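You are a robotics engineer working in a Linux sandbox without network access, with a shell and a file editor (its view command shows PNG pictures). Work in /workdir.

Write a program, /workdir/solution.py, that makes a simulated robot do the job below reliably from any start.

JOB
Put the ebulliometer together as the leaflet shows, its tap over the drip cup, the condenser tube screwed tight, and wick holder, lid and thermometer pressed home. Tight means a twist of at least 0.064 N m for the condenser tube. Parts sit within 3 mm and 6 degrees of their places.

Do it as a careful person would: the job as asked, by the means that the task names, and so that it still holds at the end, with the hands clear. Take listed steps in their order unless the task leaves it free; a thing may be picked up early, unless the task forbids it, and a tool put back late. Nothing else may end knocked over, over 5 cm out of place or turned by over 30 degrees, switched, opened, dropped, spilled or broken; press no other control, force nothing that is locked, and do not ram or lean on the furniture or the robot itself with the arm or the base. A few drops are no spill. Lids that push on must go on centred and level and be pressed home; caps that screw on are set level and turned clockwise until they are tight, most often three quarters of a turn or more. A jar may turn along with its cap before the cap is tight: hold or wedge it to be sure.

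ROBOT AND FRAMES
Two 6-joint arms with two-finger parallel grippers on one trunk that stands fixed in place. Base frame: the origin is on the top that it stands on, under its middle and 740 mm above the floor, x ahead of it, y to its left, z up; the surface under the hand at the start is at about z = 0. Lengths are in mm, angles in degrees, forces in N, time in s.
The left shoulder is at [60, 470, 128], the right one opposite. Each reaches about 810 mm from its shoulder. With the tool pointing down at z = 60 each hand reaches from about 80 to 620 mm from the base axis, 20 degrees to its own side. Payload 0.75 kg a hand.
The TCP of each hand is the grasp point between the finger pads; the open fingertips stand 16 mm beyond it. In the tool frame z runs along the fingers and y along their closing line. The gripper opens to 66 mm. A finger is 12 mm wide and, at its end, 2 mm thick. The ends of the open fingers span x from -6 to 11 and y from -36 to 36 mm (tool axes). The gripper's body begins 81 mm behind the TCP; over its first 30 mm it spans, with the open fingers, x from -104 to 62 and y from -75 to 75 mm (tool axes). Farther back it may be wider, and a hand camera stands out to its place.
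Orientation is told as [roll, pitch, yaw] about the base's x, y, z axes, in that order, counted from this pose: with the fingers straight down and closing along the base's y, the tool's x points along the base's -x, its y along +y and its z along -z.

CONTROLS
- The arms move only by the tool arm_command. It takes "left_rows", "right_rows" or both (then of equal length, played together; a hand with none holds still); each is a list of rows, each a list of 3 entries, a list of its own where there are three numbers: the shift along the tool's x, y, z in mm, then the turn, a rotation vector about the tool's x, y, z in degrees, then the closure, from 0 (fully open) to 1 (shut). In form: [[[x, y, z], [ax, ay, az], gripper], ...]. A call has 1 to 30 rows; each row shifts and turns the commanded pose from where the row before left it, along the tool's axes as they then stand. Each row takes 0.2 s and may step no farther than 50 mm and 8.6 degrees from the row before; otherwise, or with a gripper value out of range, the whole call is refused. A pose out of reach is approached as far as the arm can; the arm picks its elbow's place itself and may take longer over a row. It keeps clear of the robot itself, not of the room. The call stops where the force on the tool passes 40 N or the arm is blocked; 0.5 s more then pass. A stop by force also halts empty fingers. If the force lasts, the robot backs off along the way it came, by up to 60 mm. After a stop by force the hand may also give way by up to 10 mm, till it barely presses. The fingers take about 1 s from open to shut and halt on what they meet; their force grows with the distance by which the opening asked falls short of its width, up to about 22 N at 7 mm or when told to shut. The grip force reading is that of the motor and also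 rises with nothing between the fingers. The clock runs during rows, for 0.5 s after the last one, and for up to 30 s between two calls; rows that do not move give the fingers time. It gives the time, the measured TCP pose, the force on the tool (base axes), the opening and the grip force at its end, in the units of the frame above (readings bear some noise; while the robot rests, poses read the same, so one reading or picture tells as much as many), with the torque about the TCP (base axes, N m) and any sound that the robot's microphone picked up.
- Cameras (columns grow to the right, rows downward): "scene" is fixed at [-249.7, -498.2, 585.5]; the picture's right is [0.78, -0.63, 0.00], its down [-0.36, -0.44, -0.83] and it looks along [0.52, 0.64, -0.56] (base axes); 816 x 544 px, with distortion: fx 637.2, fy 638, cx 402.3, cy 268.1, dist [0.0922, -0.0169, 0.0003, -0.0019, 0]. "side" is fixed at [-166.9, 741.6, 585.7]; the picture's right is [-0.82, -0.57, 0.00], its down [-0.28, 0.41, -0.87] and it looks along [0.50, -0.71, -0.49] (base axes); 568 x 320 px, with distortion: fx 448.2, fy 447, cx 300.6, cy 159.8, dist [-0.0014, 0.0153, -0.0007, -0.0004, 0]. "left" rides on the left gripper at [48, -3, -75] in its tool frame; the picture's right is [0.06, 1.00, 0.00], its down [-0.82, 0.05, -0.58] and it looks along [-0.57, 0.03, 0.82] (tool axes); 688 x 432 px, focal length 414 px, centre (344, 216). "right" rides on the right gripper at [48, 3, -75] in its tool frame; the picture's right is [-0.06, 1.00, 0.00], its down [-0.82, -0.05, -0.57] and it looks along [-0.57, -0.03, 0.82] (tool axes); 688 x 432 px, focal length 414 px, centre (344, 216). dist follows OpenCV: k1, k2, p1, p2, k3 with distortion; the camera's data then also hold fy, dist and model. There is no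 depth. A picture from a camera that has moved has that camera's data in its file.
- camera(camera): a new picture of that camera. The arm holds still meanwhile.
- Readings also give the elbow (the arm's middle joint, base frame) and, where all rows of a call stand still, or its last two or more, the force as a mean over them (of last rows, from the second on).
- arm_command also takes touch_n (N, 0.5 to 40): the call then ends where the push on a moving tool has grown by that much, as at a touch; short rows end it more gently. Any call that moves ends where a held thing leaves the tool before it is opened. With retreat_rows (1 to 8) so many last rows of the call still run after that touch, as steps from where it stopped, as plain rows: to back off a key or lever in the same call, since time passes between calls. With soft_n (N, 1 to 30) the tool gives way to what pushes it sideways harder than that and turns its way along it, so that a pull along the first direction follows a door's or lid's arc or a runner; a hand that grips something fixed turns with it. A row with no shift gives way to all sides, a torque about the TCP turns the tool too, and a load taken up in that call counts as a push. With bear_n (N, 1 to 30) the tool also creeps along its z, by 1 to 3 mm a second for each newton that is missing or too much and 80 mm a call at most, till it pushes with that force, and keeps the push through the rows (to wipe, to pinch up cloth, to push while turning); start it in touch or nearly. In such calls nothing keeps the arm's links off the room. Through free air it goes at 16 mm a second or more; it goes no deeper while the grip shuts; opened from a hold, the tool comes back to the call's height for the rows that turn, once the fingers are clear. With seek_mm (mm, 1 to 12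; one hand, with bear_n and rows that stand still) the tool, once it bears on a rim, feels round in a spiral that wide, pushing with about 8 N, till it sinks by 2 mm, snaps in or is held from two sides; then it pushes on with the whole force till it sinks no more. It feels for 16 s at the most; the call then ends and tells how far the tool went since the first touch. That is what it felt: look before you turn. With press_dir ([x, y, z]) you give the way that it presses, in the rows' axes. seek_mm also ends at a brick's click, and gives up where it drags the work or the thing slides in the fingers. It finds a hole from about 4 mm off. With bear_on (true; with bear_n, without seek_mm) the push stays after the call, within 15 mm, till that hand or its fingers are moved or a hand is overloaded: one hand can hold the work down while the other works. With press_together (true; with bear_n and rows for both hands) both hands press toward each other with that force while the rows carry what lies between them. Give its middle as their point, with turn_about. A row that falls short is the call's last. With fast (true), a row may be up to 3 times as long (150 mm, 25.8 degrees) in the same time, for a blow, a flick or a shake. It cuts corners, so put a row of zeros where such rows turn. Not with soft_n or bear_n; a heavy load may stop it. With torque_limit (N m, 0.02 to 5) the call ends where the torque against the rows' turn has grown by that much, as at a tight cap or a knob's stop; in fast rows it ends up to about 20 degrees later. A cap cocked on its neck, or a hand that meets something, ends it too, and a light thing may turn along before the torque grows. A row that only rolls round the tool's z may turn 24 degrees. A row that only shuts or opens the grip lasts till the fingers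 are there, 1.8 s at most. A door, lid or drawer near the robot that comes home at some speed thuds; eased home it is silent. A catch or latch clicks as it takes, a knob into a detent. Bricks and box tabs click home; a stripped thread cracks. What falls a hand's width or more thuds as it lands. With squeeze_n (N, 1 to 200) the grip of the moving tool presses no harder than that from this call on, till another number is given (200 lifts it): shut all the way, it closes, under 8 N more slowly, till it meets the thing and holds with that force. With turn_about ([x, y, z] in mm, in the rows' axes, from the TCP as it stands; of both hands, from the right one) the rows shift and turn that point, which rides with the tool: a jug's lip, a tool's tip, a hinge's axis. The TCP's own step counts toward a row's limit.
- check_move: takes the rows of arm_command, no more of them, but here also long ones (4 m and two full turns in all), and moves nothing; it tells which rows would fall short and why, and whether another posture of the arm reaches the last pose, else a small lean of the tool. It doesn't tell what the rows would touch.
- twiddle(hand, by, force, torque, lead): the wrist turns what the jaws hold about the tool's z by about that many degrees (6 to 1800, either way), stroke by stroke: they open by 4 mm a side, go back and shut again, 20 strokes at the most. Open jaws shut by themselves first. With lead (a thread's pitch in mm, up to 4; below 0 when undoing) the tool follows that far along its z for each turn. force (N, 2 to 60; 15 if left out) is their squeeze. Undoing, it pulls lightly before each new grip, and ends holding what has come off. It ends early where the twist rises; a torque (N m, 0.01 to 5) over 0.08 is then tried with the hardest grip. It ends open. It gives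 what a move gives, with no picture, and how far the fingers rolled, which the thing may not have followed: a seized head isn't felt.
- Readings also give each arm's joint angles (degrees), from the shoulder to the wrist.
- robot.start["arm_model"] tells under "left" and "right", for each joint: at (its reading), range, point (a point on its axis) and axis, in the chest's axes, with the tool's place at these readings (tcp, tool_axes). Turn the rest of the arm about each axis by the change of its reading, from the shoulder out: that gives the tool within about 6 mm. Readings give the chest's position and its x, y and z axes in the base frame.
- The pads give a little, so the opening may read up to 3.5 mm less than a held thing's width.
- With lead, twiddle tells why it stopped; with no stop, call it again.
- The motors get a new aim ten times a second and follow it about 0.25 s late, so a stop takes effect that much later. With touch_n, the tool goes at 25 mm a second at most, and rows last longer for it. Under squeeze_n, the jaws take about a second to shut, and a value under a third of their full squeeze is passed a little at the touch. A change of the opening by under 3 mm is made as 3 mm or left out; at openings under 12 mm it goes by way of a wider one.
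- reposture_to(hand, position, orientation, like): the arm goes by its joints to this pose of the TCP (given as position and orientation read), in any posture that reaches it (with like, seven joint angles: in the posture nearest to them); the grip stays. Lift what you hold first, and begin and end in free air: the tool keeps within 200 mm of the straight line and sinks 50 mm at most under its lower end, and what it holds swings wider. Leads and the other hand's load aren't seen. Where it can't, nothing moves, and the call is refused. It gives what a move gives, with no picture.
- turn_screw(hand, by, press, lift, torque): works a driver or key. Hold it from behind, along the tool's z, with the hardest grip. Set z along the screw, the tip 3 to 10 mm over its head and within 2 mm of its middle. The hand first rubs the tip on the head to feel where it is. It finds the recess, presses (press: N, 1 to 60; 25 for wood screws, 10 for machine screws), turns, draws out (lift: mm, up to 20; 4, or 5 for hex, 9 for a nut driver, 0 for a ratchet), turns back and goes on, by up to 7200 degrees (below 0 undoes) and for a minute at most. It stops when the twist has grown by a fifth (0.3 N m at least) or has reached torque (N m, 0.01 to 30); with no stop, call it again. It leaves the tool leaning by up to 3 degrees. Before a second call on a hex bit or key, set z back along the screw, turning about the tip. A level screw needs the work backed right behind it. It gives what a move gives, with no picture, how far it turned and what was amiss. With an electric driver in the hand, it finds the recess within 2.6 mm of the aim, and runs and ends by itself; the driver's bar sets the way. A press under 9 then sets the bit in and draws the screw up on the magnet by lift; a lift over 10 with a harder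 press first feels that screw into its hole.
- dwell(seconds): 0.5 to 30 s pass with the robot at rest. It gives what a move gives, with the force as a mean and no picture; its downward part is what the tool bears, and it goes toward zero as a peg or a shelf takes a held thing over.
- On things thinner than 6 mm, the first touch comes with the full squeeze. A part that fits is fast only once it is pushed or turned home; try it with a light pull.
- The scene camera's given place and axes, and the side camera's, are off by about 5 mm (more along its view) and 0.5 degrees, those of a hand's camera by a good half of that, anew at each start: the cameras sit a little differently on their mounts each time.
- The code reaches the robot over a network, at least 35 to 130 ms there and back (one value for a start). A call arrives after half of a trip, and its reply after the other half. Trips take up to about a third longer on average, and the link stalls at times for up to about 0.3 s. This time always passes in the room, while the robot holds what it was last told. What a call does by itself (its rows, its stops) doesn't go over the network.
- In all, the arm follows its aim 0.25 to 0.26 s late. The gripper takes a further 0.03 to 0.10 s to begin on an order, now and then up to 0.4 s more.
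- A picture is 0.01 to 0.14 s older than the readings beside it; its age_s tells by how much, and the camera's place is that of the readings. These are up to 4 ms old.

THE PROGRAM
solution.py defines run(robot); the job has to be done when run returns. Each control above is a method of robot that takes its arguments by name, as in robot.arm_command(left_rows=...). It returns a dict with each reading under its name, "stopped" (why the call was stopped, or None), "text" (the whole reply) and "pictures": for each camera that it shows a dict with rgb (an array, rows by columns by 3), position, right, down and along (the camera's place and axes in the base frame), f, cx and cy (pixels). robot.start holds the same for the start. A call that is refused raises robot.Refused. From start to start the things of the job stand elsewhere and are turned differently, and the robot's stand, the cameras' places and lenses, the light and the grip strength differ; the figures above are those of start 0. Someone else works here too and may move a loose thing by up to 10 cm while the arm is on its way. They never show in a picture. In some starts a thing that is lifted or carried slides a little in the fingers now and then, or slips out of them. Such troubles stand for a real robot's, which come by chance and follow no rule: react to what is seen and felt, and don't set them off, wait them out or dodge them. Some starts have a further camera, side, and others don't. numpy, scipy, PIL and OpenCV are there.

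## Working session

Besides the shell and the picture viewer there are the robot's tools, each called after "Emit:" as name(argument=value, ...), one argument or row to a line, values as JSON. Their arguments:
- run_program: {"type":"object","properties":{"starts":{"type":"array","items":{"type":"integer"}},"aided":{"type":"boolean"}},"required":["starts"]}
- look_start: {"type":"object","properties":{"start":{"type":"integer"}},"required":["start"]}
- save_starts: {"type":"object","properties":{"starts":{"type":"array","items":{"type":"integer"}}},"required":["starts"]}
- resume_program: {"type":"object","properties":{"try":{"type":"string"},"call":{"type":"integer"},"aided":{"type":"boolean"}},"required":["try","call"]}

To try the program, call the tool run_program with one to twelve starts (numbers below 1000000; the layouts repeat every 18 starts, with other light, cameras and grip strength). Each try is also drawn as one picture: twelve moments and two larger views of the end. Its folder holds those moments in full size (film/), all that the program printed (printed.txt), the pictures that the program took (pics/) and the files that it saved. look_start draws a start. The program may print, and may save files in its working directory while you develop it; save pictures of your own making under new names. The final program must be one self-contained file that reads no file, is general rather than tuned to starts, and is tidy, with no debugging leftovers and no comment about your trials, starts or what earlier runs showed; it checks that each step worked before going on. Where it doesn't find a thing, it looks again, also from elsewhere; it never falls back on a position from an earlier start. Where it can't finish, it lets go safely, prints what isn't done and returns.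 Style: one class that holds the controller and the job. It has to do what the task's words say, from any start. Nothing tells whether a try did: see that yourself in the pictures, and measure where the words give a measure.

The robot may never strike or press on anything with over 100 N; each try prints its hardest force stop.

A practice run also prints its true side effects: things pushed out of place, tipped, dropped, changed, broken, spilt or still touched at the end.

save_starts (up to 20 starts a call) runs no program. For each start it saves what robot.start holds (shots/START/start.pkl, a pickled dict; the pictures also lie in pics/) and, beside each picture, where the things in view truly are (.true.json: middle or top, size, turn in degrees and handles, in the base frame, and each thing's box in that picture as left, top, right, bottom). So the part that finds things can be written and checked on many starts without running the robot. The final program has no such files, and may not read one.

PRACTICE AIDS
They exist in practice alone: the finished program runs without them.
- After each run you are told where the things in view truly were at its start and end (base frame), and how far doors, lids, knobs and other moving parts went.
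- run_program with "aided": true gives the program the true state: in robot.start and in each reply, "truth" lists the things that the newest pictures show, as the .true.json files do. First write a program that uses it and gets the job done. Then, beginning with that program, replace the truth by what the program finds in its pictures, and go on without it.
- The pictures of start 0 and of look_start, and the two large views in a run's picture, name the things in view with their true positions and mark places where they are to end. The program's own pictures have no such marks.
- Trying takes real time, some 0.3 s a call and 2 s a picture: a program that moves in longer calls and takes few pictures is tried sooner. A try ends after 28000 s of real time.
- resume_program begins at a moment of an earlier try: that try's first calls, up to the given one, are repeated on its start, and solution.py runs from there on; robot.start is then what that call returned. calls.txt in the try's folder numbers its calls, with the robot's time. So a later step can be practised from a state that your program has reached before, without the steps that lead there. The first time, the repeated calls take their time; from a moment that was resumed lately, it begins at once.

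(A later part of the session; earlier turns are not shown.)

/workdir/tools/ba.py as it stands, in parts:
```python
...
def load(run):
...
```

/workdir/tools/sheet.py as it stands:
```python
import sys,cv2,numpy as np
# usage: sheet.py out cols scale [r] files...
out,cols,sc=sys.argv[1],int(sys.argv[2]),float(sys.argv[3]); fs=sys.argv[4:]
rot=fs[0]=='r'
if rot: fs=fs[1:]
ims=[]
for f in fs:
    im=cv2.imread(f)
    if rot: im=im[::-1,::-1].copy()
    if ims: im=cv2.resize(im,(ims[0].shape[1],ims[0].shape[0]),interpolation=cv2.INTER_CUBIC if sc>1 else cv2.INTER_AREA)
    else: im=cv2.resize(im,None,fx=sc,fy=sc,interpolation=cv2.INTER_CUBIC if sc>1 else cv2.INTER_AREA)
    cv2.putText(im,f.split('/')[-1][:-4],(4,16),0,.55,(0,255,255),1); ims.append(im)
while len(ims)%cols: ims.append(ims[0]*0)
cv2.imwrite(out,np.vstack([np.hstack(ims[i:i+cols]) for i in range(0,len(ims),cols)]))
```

View /workdir/start0/pics/000_scene.png

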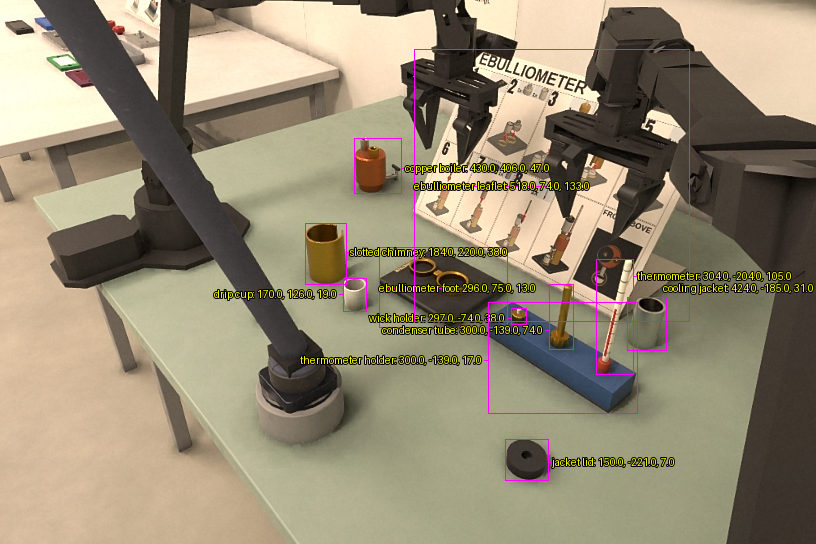

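```bash
cd /workdir; cat tools/layouts.py; python3 tools/layouts.py | head -60; cat tools/armfit.py; cat tools/ba2.py; ls runs/003_start0/pics | head -50; ls view
```

```text
import json,pickle,glob,numpy as np,cv2
for s in range(18):
    T={}
    for f in glob.glob(f'shots/{s}/pics/*.true.json'):
        for t in json.load(open(f))['things']: T[t['name']]=t
    st=pickle.load(open(f'shots/{s}/start.pkl','rb'))
    print('START',s,list(st['pictures']),st['left_position'],st['right_position'],st['chest position'],st['arm_model']['left']['point'][1])
    for c,p in st['pictures'].items():
        print('   cam',c,p['position'],p['along'],p['rgb'].shape,p['f'])
    for n,t in T.items(): print('     %-22s'%n,t['centre'],t['size'],t['yaw'],t['tilt'],t['foot_top_z'])
ims=[]
for s in range(18):
    im=cv2.imread(f'shots/{s}/pics/000_scene.png'); im=cv2.resize(im,(816,544)); cv2.putText(im,str(s),(10,30),0,1,(0,0,255),2); ims.append(im)
for k in range(3):
    g=ims[6*k:6*k+6]
    cv2.imwrite(f'view/scenes{k}.png',np.vstack([np.hstack(g[2*i:2*i+2]) for i in range(3)]))
START 0 ['scene', 'right', 'left', 'side'] [331.0, 121.6, 214.5] [325.9, -134.7, 214.2] [0.0, -0.1, 127.8] [60.0, 470.0, 0.0]
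   cam scene [-249.7 -498.2  585.5] [ 0.5218  0.6403 -0.5637] (544, 816, 3) 637.2
   cam right [ 278.9 -131.   290.3] [ 0.567  -0.045  -0.8225] (432, 688, 3) 414.5
   cam left [284.6 117.3 290.9] [ 0.5696  0.0376 -0.8212] (432, 688, 3) 414.5
   cam side [-166.9  741.6  585.7] [ 0.4985 -0.7121 -0.4943] (320, 568, 3) 448.2
     ebulliometer foot      [296.0, 75.0, 13.0] [130.0, 150.0, 26.0] -175.0 0 [0.0, 26.0]
     spirit lamp            [57.0, 181.0, 17.0] [38.0, 38.0, 34.0] 129.0 0 [0.0, 34.0]
     slotted chimney        [184.0, 220.0, 38.0] [58.0, 57.0, 75.0] 87.0 0 [0.0, 75.0]
     copper boiler          [430.0, 406.0, 47.0] [59.0, 93.0, 93.0] 84.0 0 [0.0, 93.0]
     cooling jacket         [424.0, -185.0, 31.0] [36.0, 36.0, 62.0] 99.0 0 [0.0, 62.0]
     drip cup               [170.0, 126.0, 19.0] [33.0, 33.0, 38.0] -131.0 0 [0.0, 38.0]
     wick holder            [297.0, -74.0, 38.0] [19.0, 19.0, 29.0] -87.0 0 [23.0, 52.0]
     condenser tube         [300.0, -139.0, 74.0] [24.0, 24.0, 104.0] -87.0 0 [22.0, 126.0]
     jacket lid             [150.0, -221.0, 7.0] [43.0, 43.0, 13.0] -138.0 0 [0.0, 13.0]
     thermometer            [304.0, -204.0, 105.0] [15.0, 15.0, 178.0] -87.0 0 [16.0, 194.0]
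     thermometer holder     [300.0, -139.0, 17.0] [190.0, 50.0, 34.0] -87.0 0 [0.0, 34.0]
     ebulliometer leaflet   [518.0, 74.0, 133.0] [420.0, 193.0, 265.0] -87.0 0 [0.0, 265.0]
START 1 ['scene', 'right', 'left', 'side'] [347.9, 57.8, 212.8] [362.8, -205.1, 214.9] [-0.0, 0.1, 128.1] [60.0, 470.0, 0.0]
   cam scene [  52.7 -577.8  816.5] [ 0.1465  0.6319 -0.7611] (544, 816, 3) 645.7
   cam right [ 316.  -201.9  290.6] [ 0.5652 -0.0372 -0.8241] (432, 688, 3) 414.5
   cam left [301.5  53.4 288.9] [ 0.5645  0.0449 -0.8241] (432, 688, 3) 414.5
   cam side [   9.     3.5 1023.3] [ 0.178  -0.0081 -0.984 ] (320, 568, 3) 327.2
     ebulliometer foot      [266.0, -19.0, 13.0] [130.0, 150.0, 26.0] -29.0 0 [0.0, 26.0]
     spirit lamp            [238.0, 314.0, 17.0] [38.0, 38.0, 34.0] -177.0 0 [0.0, 34.0]
     slotted chimney        [199.0, 225.0, 38.0] [58.0, 57.0, 75.0] 56.0 0 [0.0, 75.0]
     copper boiler          [352.0, 179.0, 47.0] [59.0, 93.0, 93.0] -91.0 0 [0.0, 93.0]
     cooling jacket         [101.0, -90.0, 31.0] [36.0, 36.0, 62.0] -5.0 0 [0.0, 62.0]
     drip cup               [443.0, 99.0, 19.0] [33.0, 33.0, 38.0] -134.0 0 [0.0, 38.0]
     wick holder            [377.0, -225.0, 38.0] [19.0, 19.0, 29.0] -85.0 0 [23.0, 52.0]
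     condenser tube         [383.0, -289.0, 74.0] [24.0, 24.0, 104.0] -85.0 0 [22.0, 126.0]
     jacket lid             [426.0, -133.0, 7.0] [43.0, 43.0, 13.0] -74.0 0 [0.0, 13.0]
     thermometer            [389.0, -354.0, 105.0] [15.0, 15.0, 178.0] -85.0 0 [16.0, 194.0]
     thermometer holder     [383.0, -289.0, 17.0] [190.0, 50.0, 34.0] -85.0 0 [0.0, 34.0]
     ebulliometer leaflet   [598.0, 13.0, 133.0] [420.0, 193.0, 265.0] -94.0 0 [0.0, 265.0]
START 2 ['scene', 'right', 'left', 'side'] [349.8, 40.8, 212.7] [392.0, -291.7, 254.9] [-0.2, -0.1, 128.1] [60.0, 470.0, 0.0]
   cam scene [ 2.000e-01 -4.464e+02  8.458e+02] [ 0.2675  0.4554 -0.8492] (544, 816, 3) 724.0
   cam right [ 345.1 -288.1  331. ] [ 0.5646 -0.0405 -0.8244] (432, 688, 3) 414.5
   cam left [302.1  37.4 288.9] [ 0.5663  0.0421 -0.8231] (432, 688, 3) 414.5
   cam side [-209.9  591.1 1120.5] [ 0.3419 -0.4602 -0.8194] (320, 568, 3) 448.2
     ebulliometer foot      [268.0, 20.0, 13.0] [130.0, 150.0, 26.0] 107.0 0 [0.0, 26.0]
     spirit lamp            [69.0, 301.0, 17.0] [38.0, 38.0, 34.0] 177.0 0 [0.0, 34.0]
     slotted chimney        [422.0, 172.0, 38.0] [58.0, 57.0, 75.0] -158.0 0 [0.0, 75.0]
     copper boiler          [287.0, 284.0, 47.0] [59.0, 93.0, 93.0] 26.0 0 [0.0, 93.0]
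     cooling jacket         [360.0, -239.0, 31.0] [36.0, 36.0, 62.0] 179.0 0 [0.0, 62.0]
     drip cup               [54.0, 71.0, 19.0] [33.0, 33.0, 38.0] -73.0 0 [0.0, 38.0]
     wick holder            [269.0, -177.0, 38.0] [19.0, 19.0, 29.0] -80.0 0 [23.0, 52.0]
     condenser tube         [280.0, -241.0, 74.0] [24.0, 24.0, 104.0] -80.0 0 [22.0, 126.0]
     jacket lid             [59.0, -190.0, 7.0] [43.0, 43.0, 13.0] -15.0 0 [0.0, 13.0]
     thermometer            [292.0, -305.0, 105.0] [15.0, 15.0, 178.0] -80.0 0 [16.0, 194.0]
     thermometer holder     [280.0, -241.0, 17.0] [190.0, 50.0, 34.0] -80.0 0 [0.0, 34.0]
     ebulliometer leaflet   [584.0, -80.0, 133.0] [420.0, 193.0, 265.0] -91.0 0 [0.0, 265.0]
START 3 ['scene', 'right', 'left', 'side'] [395.4, 469.1, 203.0] [286.4, -305.8, 340.0] [0.1, -0.1, 128.2] [60.0, 470.0, 0.0]
   cam scene [ -9.4 590.  924.2] [ 0.3291 -0.5401 -0.7746] (544, 816, 3) 724.0
   cam right [ 239.6 -302.3  415.8] [ 0.5674 -0.0426 -0.8223] (432, 688, 3) 414.5
   cam left [349.5 465.7 279.8] [ 0.5627  0.0338 -0.826 ] (432, 688, 3) 414.5
   cam side [-155.2 -486.6  838.1] [ 0.3917  0.5083 -0.767 ] (320, 568, 3) 355.0
     ebulliometer foot      [86.0, -221.0, 13.0] [130.0, 150.0, 26.0] 31.0 0 [0.0, 26.0]
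     spirit lamp            [399.0, 134.0, 17.0] [38.0, 38.0, 34.0] 35.0 0 [0.0, 34.0]
     slotted chimney        [267.0, 260.0, 38.0] [58.0, 57.0, 75.0] -65.0 0 [0.0, 75.0]
     copper boiler          [284.0, 170.0, 47.0] [59.0, 93.0, 93.0] 87.0 0 [0.0, 93.0]
import sys;sys.path.insert(0,'tools');sys.path.insert(0,'exp')
from ba import *
import base2 as b
from scipy.optimize import least_squares
D,O,V=pickle.load(open('view/ba2.pkl','rb'))
def chain(h,q):
    s=b.SG[h];ax=b.ax;R1=ax(2,s*q[0]);R3=R1@ax(1,q[1]+q[2]-np.pi/2);R4=R3@ax(0,s*q[3]);R5=R4@ax(1,q[4])
    S=np.array([60,-470*s,128.]);E=S+R1@ax(1,q[1]+b.A1)@[0,0,b.L1];W=E+R3[:,0]*b.L2;T=W+R5[:,0]*b.L3
    return [S,S,E,W,W,W],[s*R1[:,2],R1[:,1],R1[:,1],s*R3[:,0],R4[:,1],s*R5[:,0]],S,E,W,T
def grav(h,q):
    P,A,S,E,W,T=chain(h,q);m=[(.8,(S+E)/2+.25*(E-S)),(.75,(E+W)/2+.1*(W-E)),(.9,W+.4*(T-W))]
    return np.array([sum(k*9.81e-3*np.cross(c-P[i],[0,0,-1])@A[i] for k,c in m[[0,0,1,2,2,2][i]:]) for i in range(6)])
def mount(h):
    s=b.SG[h];Ms=[inv(v['tool'])@v['read'] for v in V if v['hand']==h];return pose(np.mean([M[:3,3] for M in Ms],0),Rot.from_matrix([M[:3,:3] for M in Ms]).mean().as_matrix())
MO={h:mount(h) for h in b.SG}
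if __name__=='__main__':
  print(MO['left'].round(4).tolist(),MO['right'].round(4).tolist())
  for run in sorted({v['run'] for v in V}):
    for h in b.SG:
        W=[v for v in V if v['run']==run and v['hand']==h]
        W=[v for v in W if np.degrees(np.sqrt(np.diag(np.linalg.inv(v['info']+1e-6*np.eye(6)))[3:])).max()<.25]
        if len(W)<15: continue
        for src in('cam','tcp','q'):
          for v in W:
            t=v['read']@inv(MO[h]) if src=='cam' else v['tool'];v['qq']=v['q'] if src=='q' else b.ik(h,t[:3,3],t[:3,:3]);v['g']=grav(h,v['qq'])
          for name,use in(('off',[1,1,0,0,0]),('off+sag',[1,1,1,0,0]),('off+sag+base',[1,1,1,1,0]),('+gain',[1,1,1,1,1])):
            if src!='cam' and name!='off+sag+base': continue
            sd=np.r_[[.03]*6,[5]*3,[.01]*3,[.02]*6,[5]*3,[.01]*3,[.02]*6]*np.repeat(use,6)
            def res(z,raw=False):
                x=z*sd;o=[]
                for v in W:
                    S=pose([60,-470*b.SG[h],128]);T=S@tw(x[18:24])@inv(S)@pose(*b.fk(h,v['qq']+x[:6]+x[12:18]*v['g']+x[24:30]*v['qq']))@tw(x[6:12])
                    o.append(lg(inv(T)@v['T']@inv(MO[h])))
                o=np.array(o)
                return o if raw else np.r_[(o/[.7,.7,.7,.003,.003,.003]).ravel(),z]
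            z=least_squares(res,np.zeros(30),loss='soft_l1').x;o=res(z,True);x=z*sd
            print(run,h,src,name,len(W),'rms',np.sqrt((o**2).mean(0))*[1,1,1,57.3,57.3,57.3])
            if src=='cam' and name[:7]=='off+sag': print('      off',np.degrees(x[:6]),'tool',x[6:9],np.degrees(x[9:12]),'sag',np.degrees(x[12:18]),'base',x[18:21],np.degrees(x[21:24]))
import sys;sys.path.insert(0,'tools')
from ba import *
import ba as B
runs=sys.argv[1:];V=[];D=dict(D0);S={n:make(n) for n in NAMES.values()};O={}
for r,run in enumerate(runs):
    L,W=load(run)
    for v in W: v.run=r;v.C=prior(v);v.e={k:x for k,x in v.e.items() if k!='pic'}
    O.update({key(n,t):tpose(t) for v in W for n,t in v.W.items()})
    for v in W: v.s=align(v,world(v,S,O),v.C);del v.dt
    print(np.array([v.s for v in W]))
    V+=[v for v in W if v.s>.5]
O0=dict(O)
S,sd=ba(V,O,O0,D,list(D),[2,2,1.5,1.5,1.5,1.2,1.2,1,1,1,1,1])
print(' '.join('%s=%.2f'%(k,D[k])+('?' if s>.3 else '') for k,s in zip(D,sd[-len(D):])))
pickle.dump((D,O,[dict(T=v.T,read=v.read,tool=getattr(v,'tool',None),q=getattr(v,'q',None),hand=v.hand,run=v.run,info=v.info,s=v.s,tag=v.e['tag'],reply=v.e['reply']) for v in V]),open('view/ba2.pkl','wb'))
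sheet(V,S,O,[3,25,60,100])
000_left.json
000_left.png
000_right.json
000_right.png
000_scene.json
000_scene.png
000_side.json
000_side.png
004_left.json
004_left.png
007_left.json
007_left.png
009_left.json
009_left.png
011_left.json
011_left.png
014_left.json
014_left.png
016_left.json
016_left.png
020_left.json
020_left.png
022_left.json
022_left.png
024_left.json
024_left.png
028_left.json
028_left.png
030_left.json
030_left.png
033_left.json
033_left.png
035_left.json
035_left.png
039_left.json
039_left.png
041_left.json
041_left.png
043_left.json
043_left.png
047_left.json
047_left.png
050_left.json
050_left.png
052_left.json
052_left.png
054_left.json
054_left.png
057_left.json
057_left.png
a.png
b.png
ba.pkl
ba2.pkl
c.png
layouts.txt
scenes0.png
scenes1.png
scenes2.pngTraceback (most recent call last):
  File "/workdir/tools/layouts.py", line 10, in <module>
    for n,t in T.items(): print('     %-22s'%n,t['centre'],t['size'],t['yaw'],t['tilt'],t['foot_top_z'])
                          ~~~~~^^^^^^^^^^^^^^^^^^^^^^^^^^^^^^^^^^^^^^^^^^^^^^^^^^^^^^^^^^^^^^^^^^^^^^^^^
BrokenPipeError: [Errno 32] Broken pipe
```

```bash
cd /workdir; cat > tools/truth.py <<'E'
import json,glob
NAMES={'ebulliometer foot':'foot','spirit lamp':'lamp','slotted chimney':'chimney','copper boiler':'boiler','cooling jacket':'jacket','drip cup':'cup','wick holder':'wick','condenser tube':'tube','jacket lid':'lid','thermometer':'thermo','thermometer holder':'rack','ebulliometer leaflet':'leaflet'}
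def truth(s):
    T={}
    for f in glob.glob(f'/workdir/shots/{s}/pics/*.true.json'):
        for t in json.load(open(f))['things']: T[NAMES.get(t['name'],t['name'])]=t
    return T
if __name__=='__main__':
    for s in range(18):
        T=truth(s);print(s,' '.join('%s(%d,%d%s)'%(n[:4],*t['centre'][:2],',%d'%t['yaw'] if n in('foot','chimney','boiler','rack','leaflet') else '') for n,t in T.items() if n not in('wick','tube','thermo')))
E
python3 tools/truth.py; python3 tools/sheet.py view/a.png 3 0.75 r runs/003_start0/pics/{004,011,016,022,030,035,041,047,054}_left.png
```

```text
0 foot(296,75,-175) lamp(57,181) chim(184,220,87) boil(430,406,84) jack(424,-185) cup(170,126) lid(150,-221) rack(300,-139,-87) leaf(518,74,-87)
1 foot(266,-19,-29) lamp(238,314) chim(199,225,56) boil(352,179,-91) jack(101,-90) cup(443,99) lid(426,-133) rack(383,-289,-85) leaf(598,13,-94)
2 foot(268,20,107) lamp(69,301) chim(422,172,-158) boil(287,284,26) jack(360,-239) cup(54,71) lid(59,-190) rack(280,-241,-80) leaf(584,-80,-91)
3 foot(86,-221,31) lamp(399,134) chim(267,260,-65) boil(284,170,87) jack(398,-199) cup(39,80) lid(199,-60) rack(285,-237,-94)
4 foot(298,221,-21) lamp(286,70) chim(107,147,40) boil(305,504,62) jack(48,229) cup(323,589) lid(494,-184) leaf(532,300,-88) rack(317,-151,-80)
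5 foot(201,195,-144) lamp(162,-1) chim(382,187,-94) boil(366,303,-90) jack(386,43) cup(279,340) lid(159,-236) rack(335,-110,-108) leaf(598,204,-92)
6 foot(295,37,-137) lamp(423,199) chim(246,241,-15) boil(255,372,102) jack(81,-23) cup(136,275) lid(461,-220) rack(264,-180,-104) leaf(619,125,-82)
7 foot(291,-119,55) lamp(258,271) chim(111,23,50) boil(274,51,5) jack(97,-179) cup(354,120) lid(73,-106) rack(394,-363,-86) leaf(583,-83,-80)
8 foot(208,-5,-133) lamp(394,98) chim(83,255,-33) boil(372,250,-84) jack(38,-261) cup(230,344) lid(261,-240) rack(379,-177,-71) leaf(572,0,-83)
9 foot(203,-34,110) lamp(54,-184) chim(256,244,-171) boil(377,271,18) jack(214,-244) cup(165,331) lid(118,105) rack(396,-122,-108) leaf(572,-83,-87)
10 foot(209,-12,-78) lamp(139,-154) chim(206,252,-92) boil(361,270,107) jack(296,-211) cup(397,169) lid(346,-35) rack(393,-189,-101) leaf(565,62,-94)
11 foot(345,61,-177) lamp(426,327) chim(187,166,-133) boil(349,279,-172) jack(199,-37) cup(257,287) lid(128,-145) rack(427,-164,-108) leaf(626,197,-82)
12 foot(200,-97,67) lamp(416,-88) chim(468,84,-94) boil(381,231,-132) jack(332,59) cup(268,110) lid(462,-179) rack(302,-327,-70) leaf(634,-69,-85)
13 foot(181,-122,73) lamp(163,40) chim(214,261,157) boil(374,17,-165) jack(227,-448) cup(458,177) lid(288,6) rack(366,-257,-106) leaf(632,-149,-100)
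14 foot(267,-84,-179) lamp(184,40) chim(107,211,-150) boil(332,178,-139) jack(116,-231) cup(441,178) lid(273,-267) rack(390,-272,-116) leaf(644,12,-85)
15 foot(358,-147,0) lamp(157,59) chim(228,247,-159) boil(436,9,-153) jack(233,-517) cup(375,132) lid(166,-289) rack(435,-356,-104)
16 foot(246,17,140) lamp(243,333) chim(443,21,-106) boil(425,167,138) jack(222,-149) cup(232,197) lid(365,-192) rack(370,-346,-66) leaf(608,23,-91)
17 foot(345,58,-179) lamp(516,288) chim(20,203,121) boil(301,392,104) jack(108,155) cup(385,210) lid(135,-144) rack(382,-137,-101) leaf(569,-10,-95)
```

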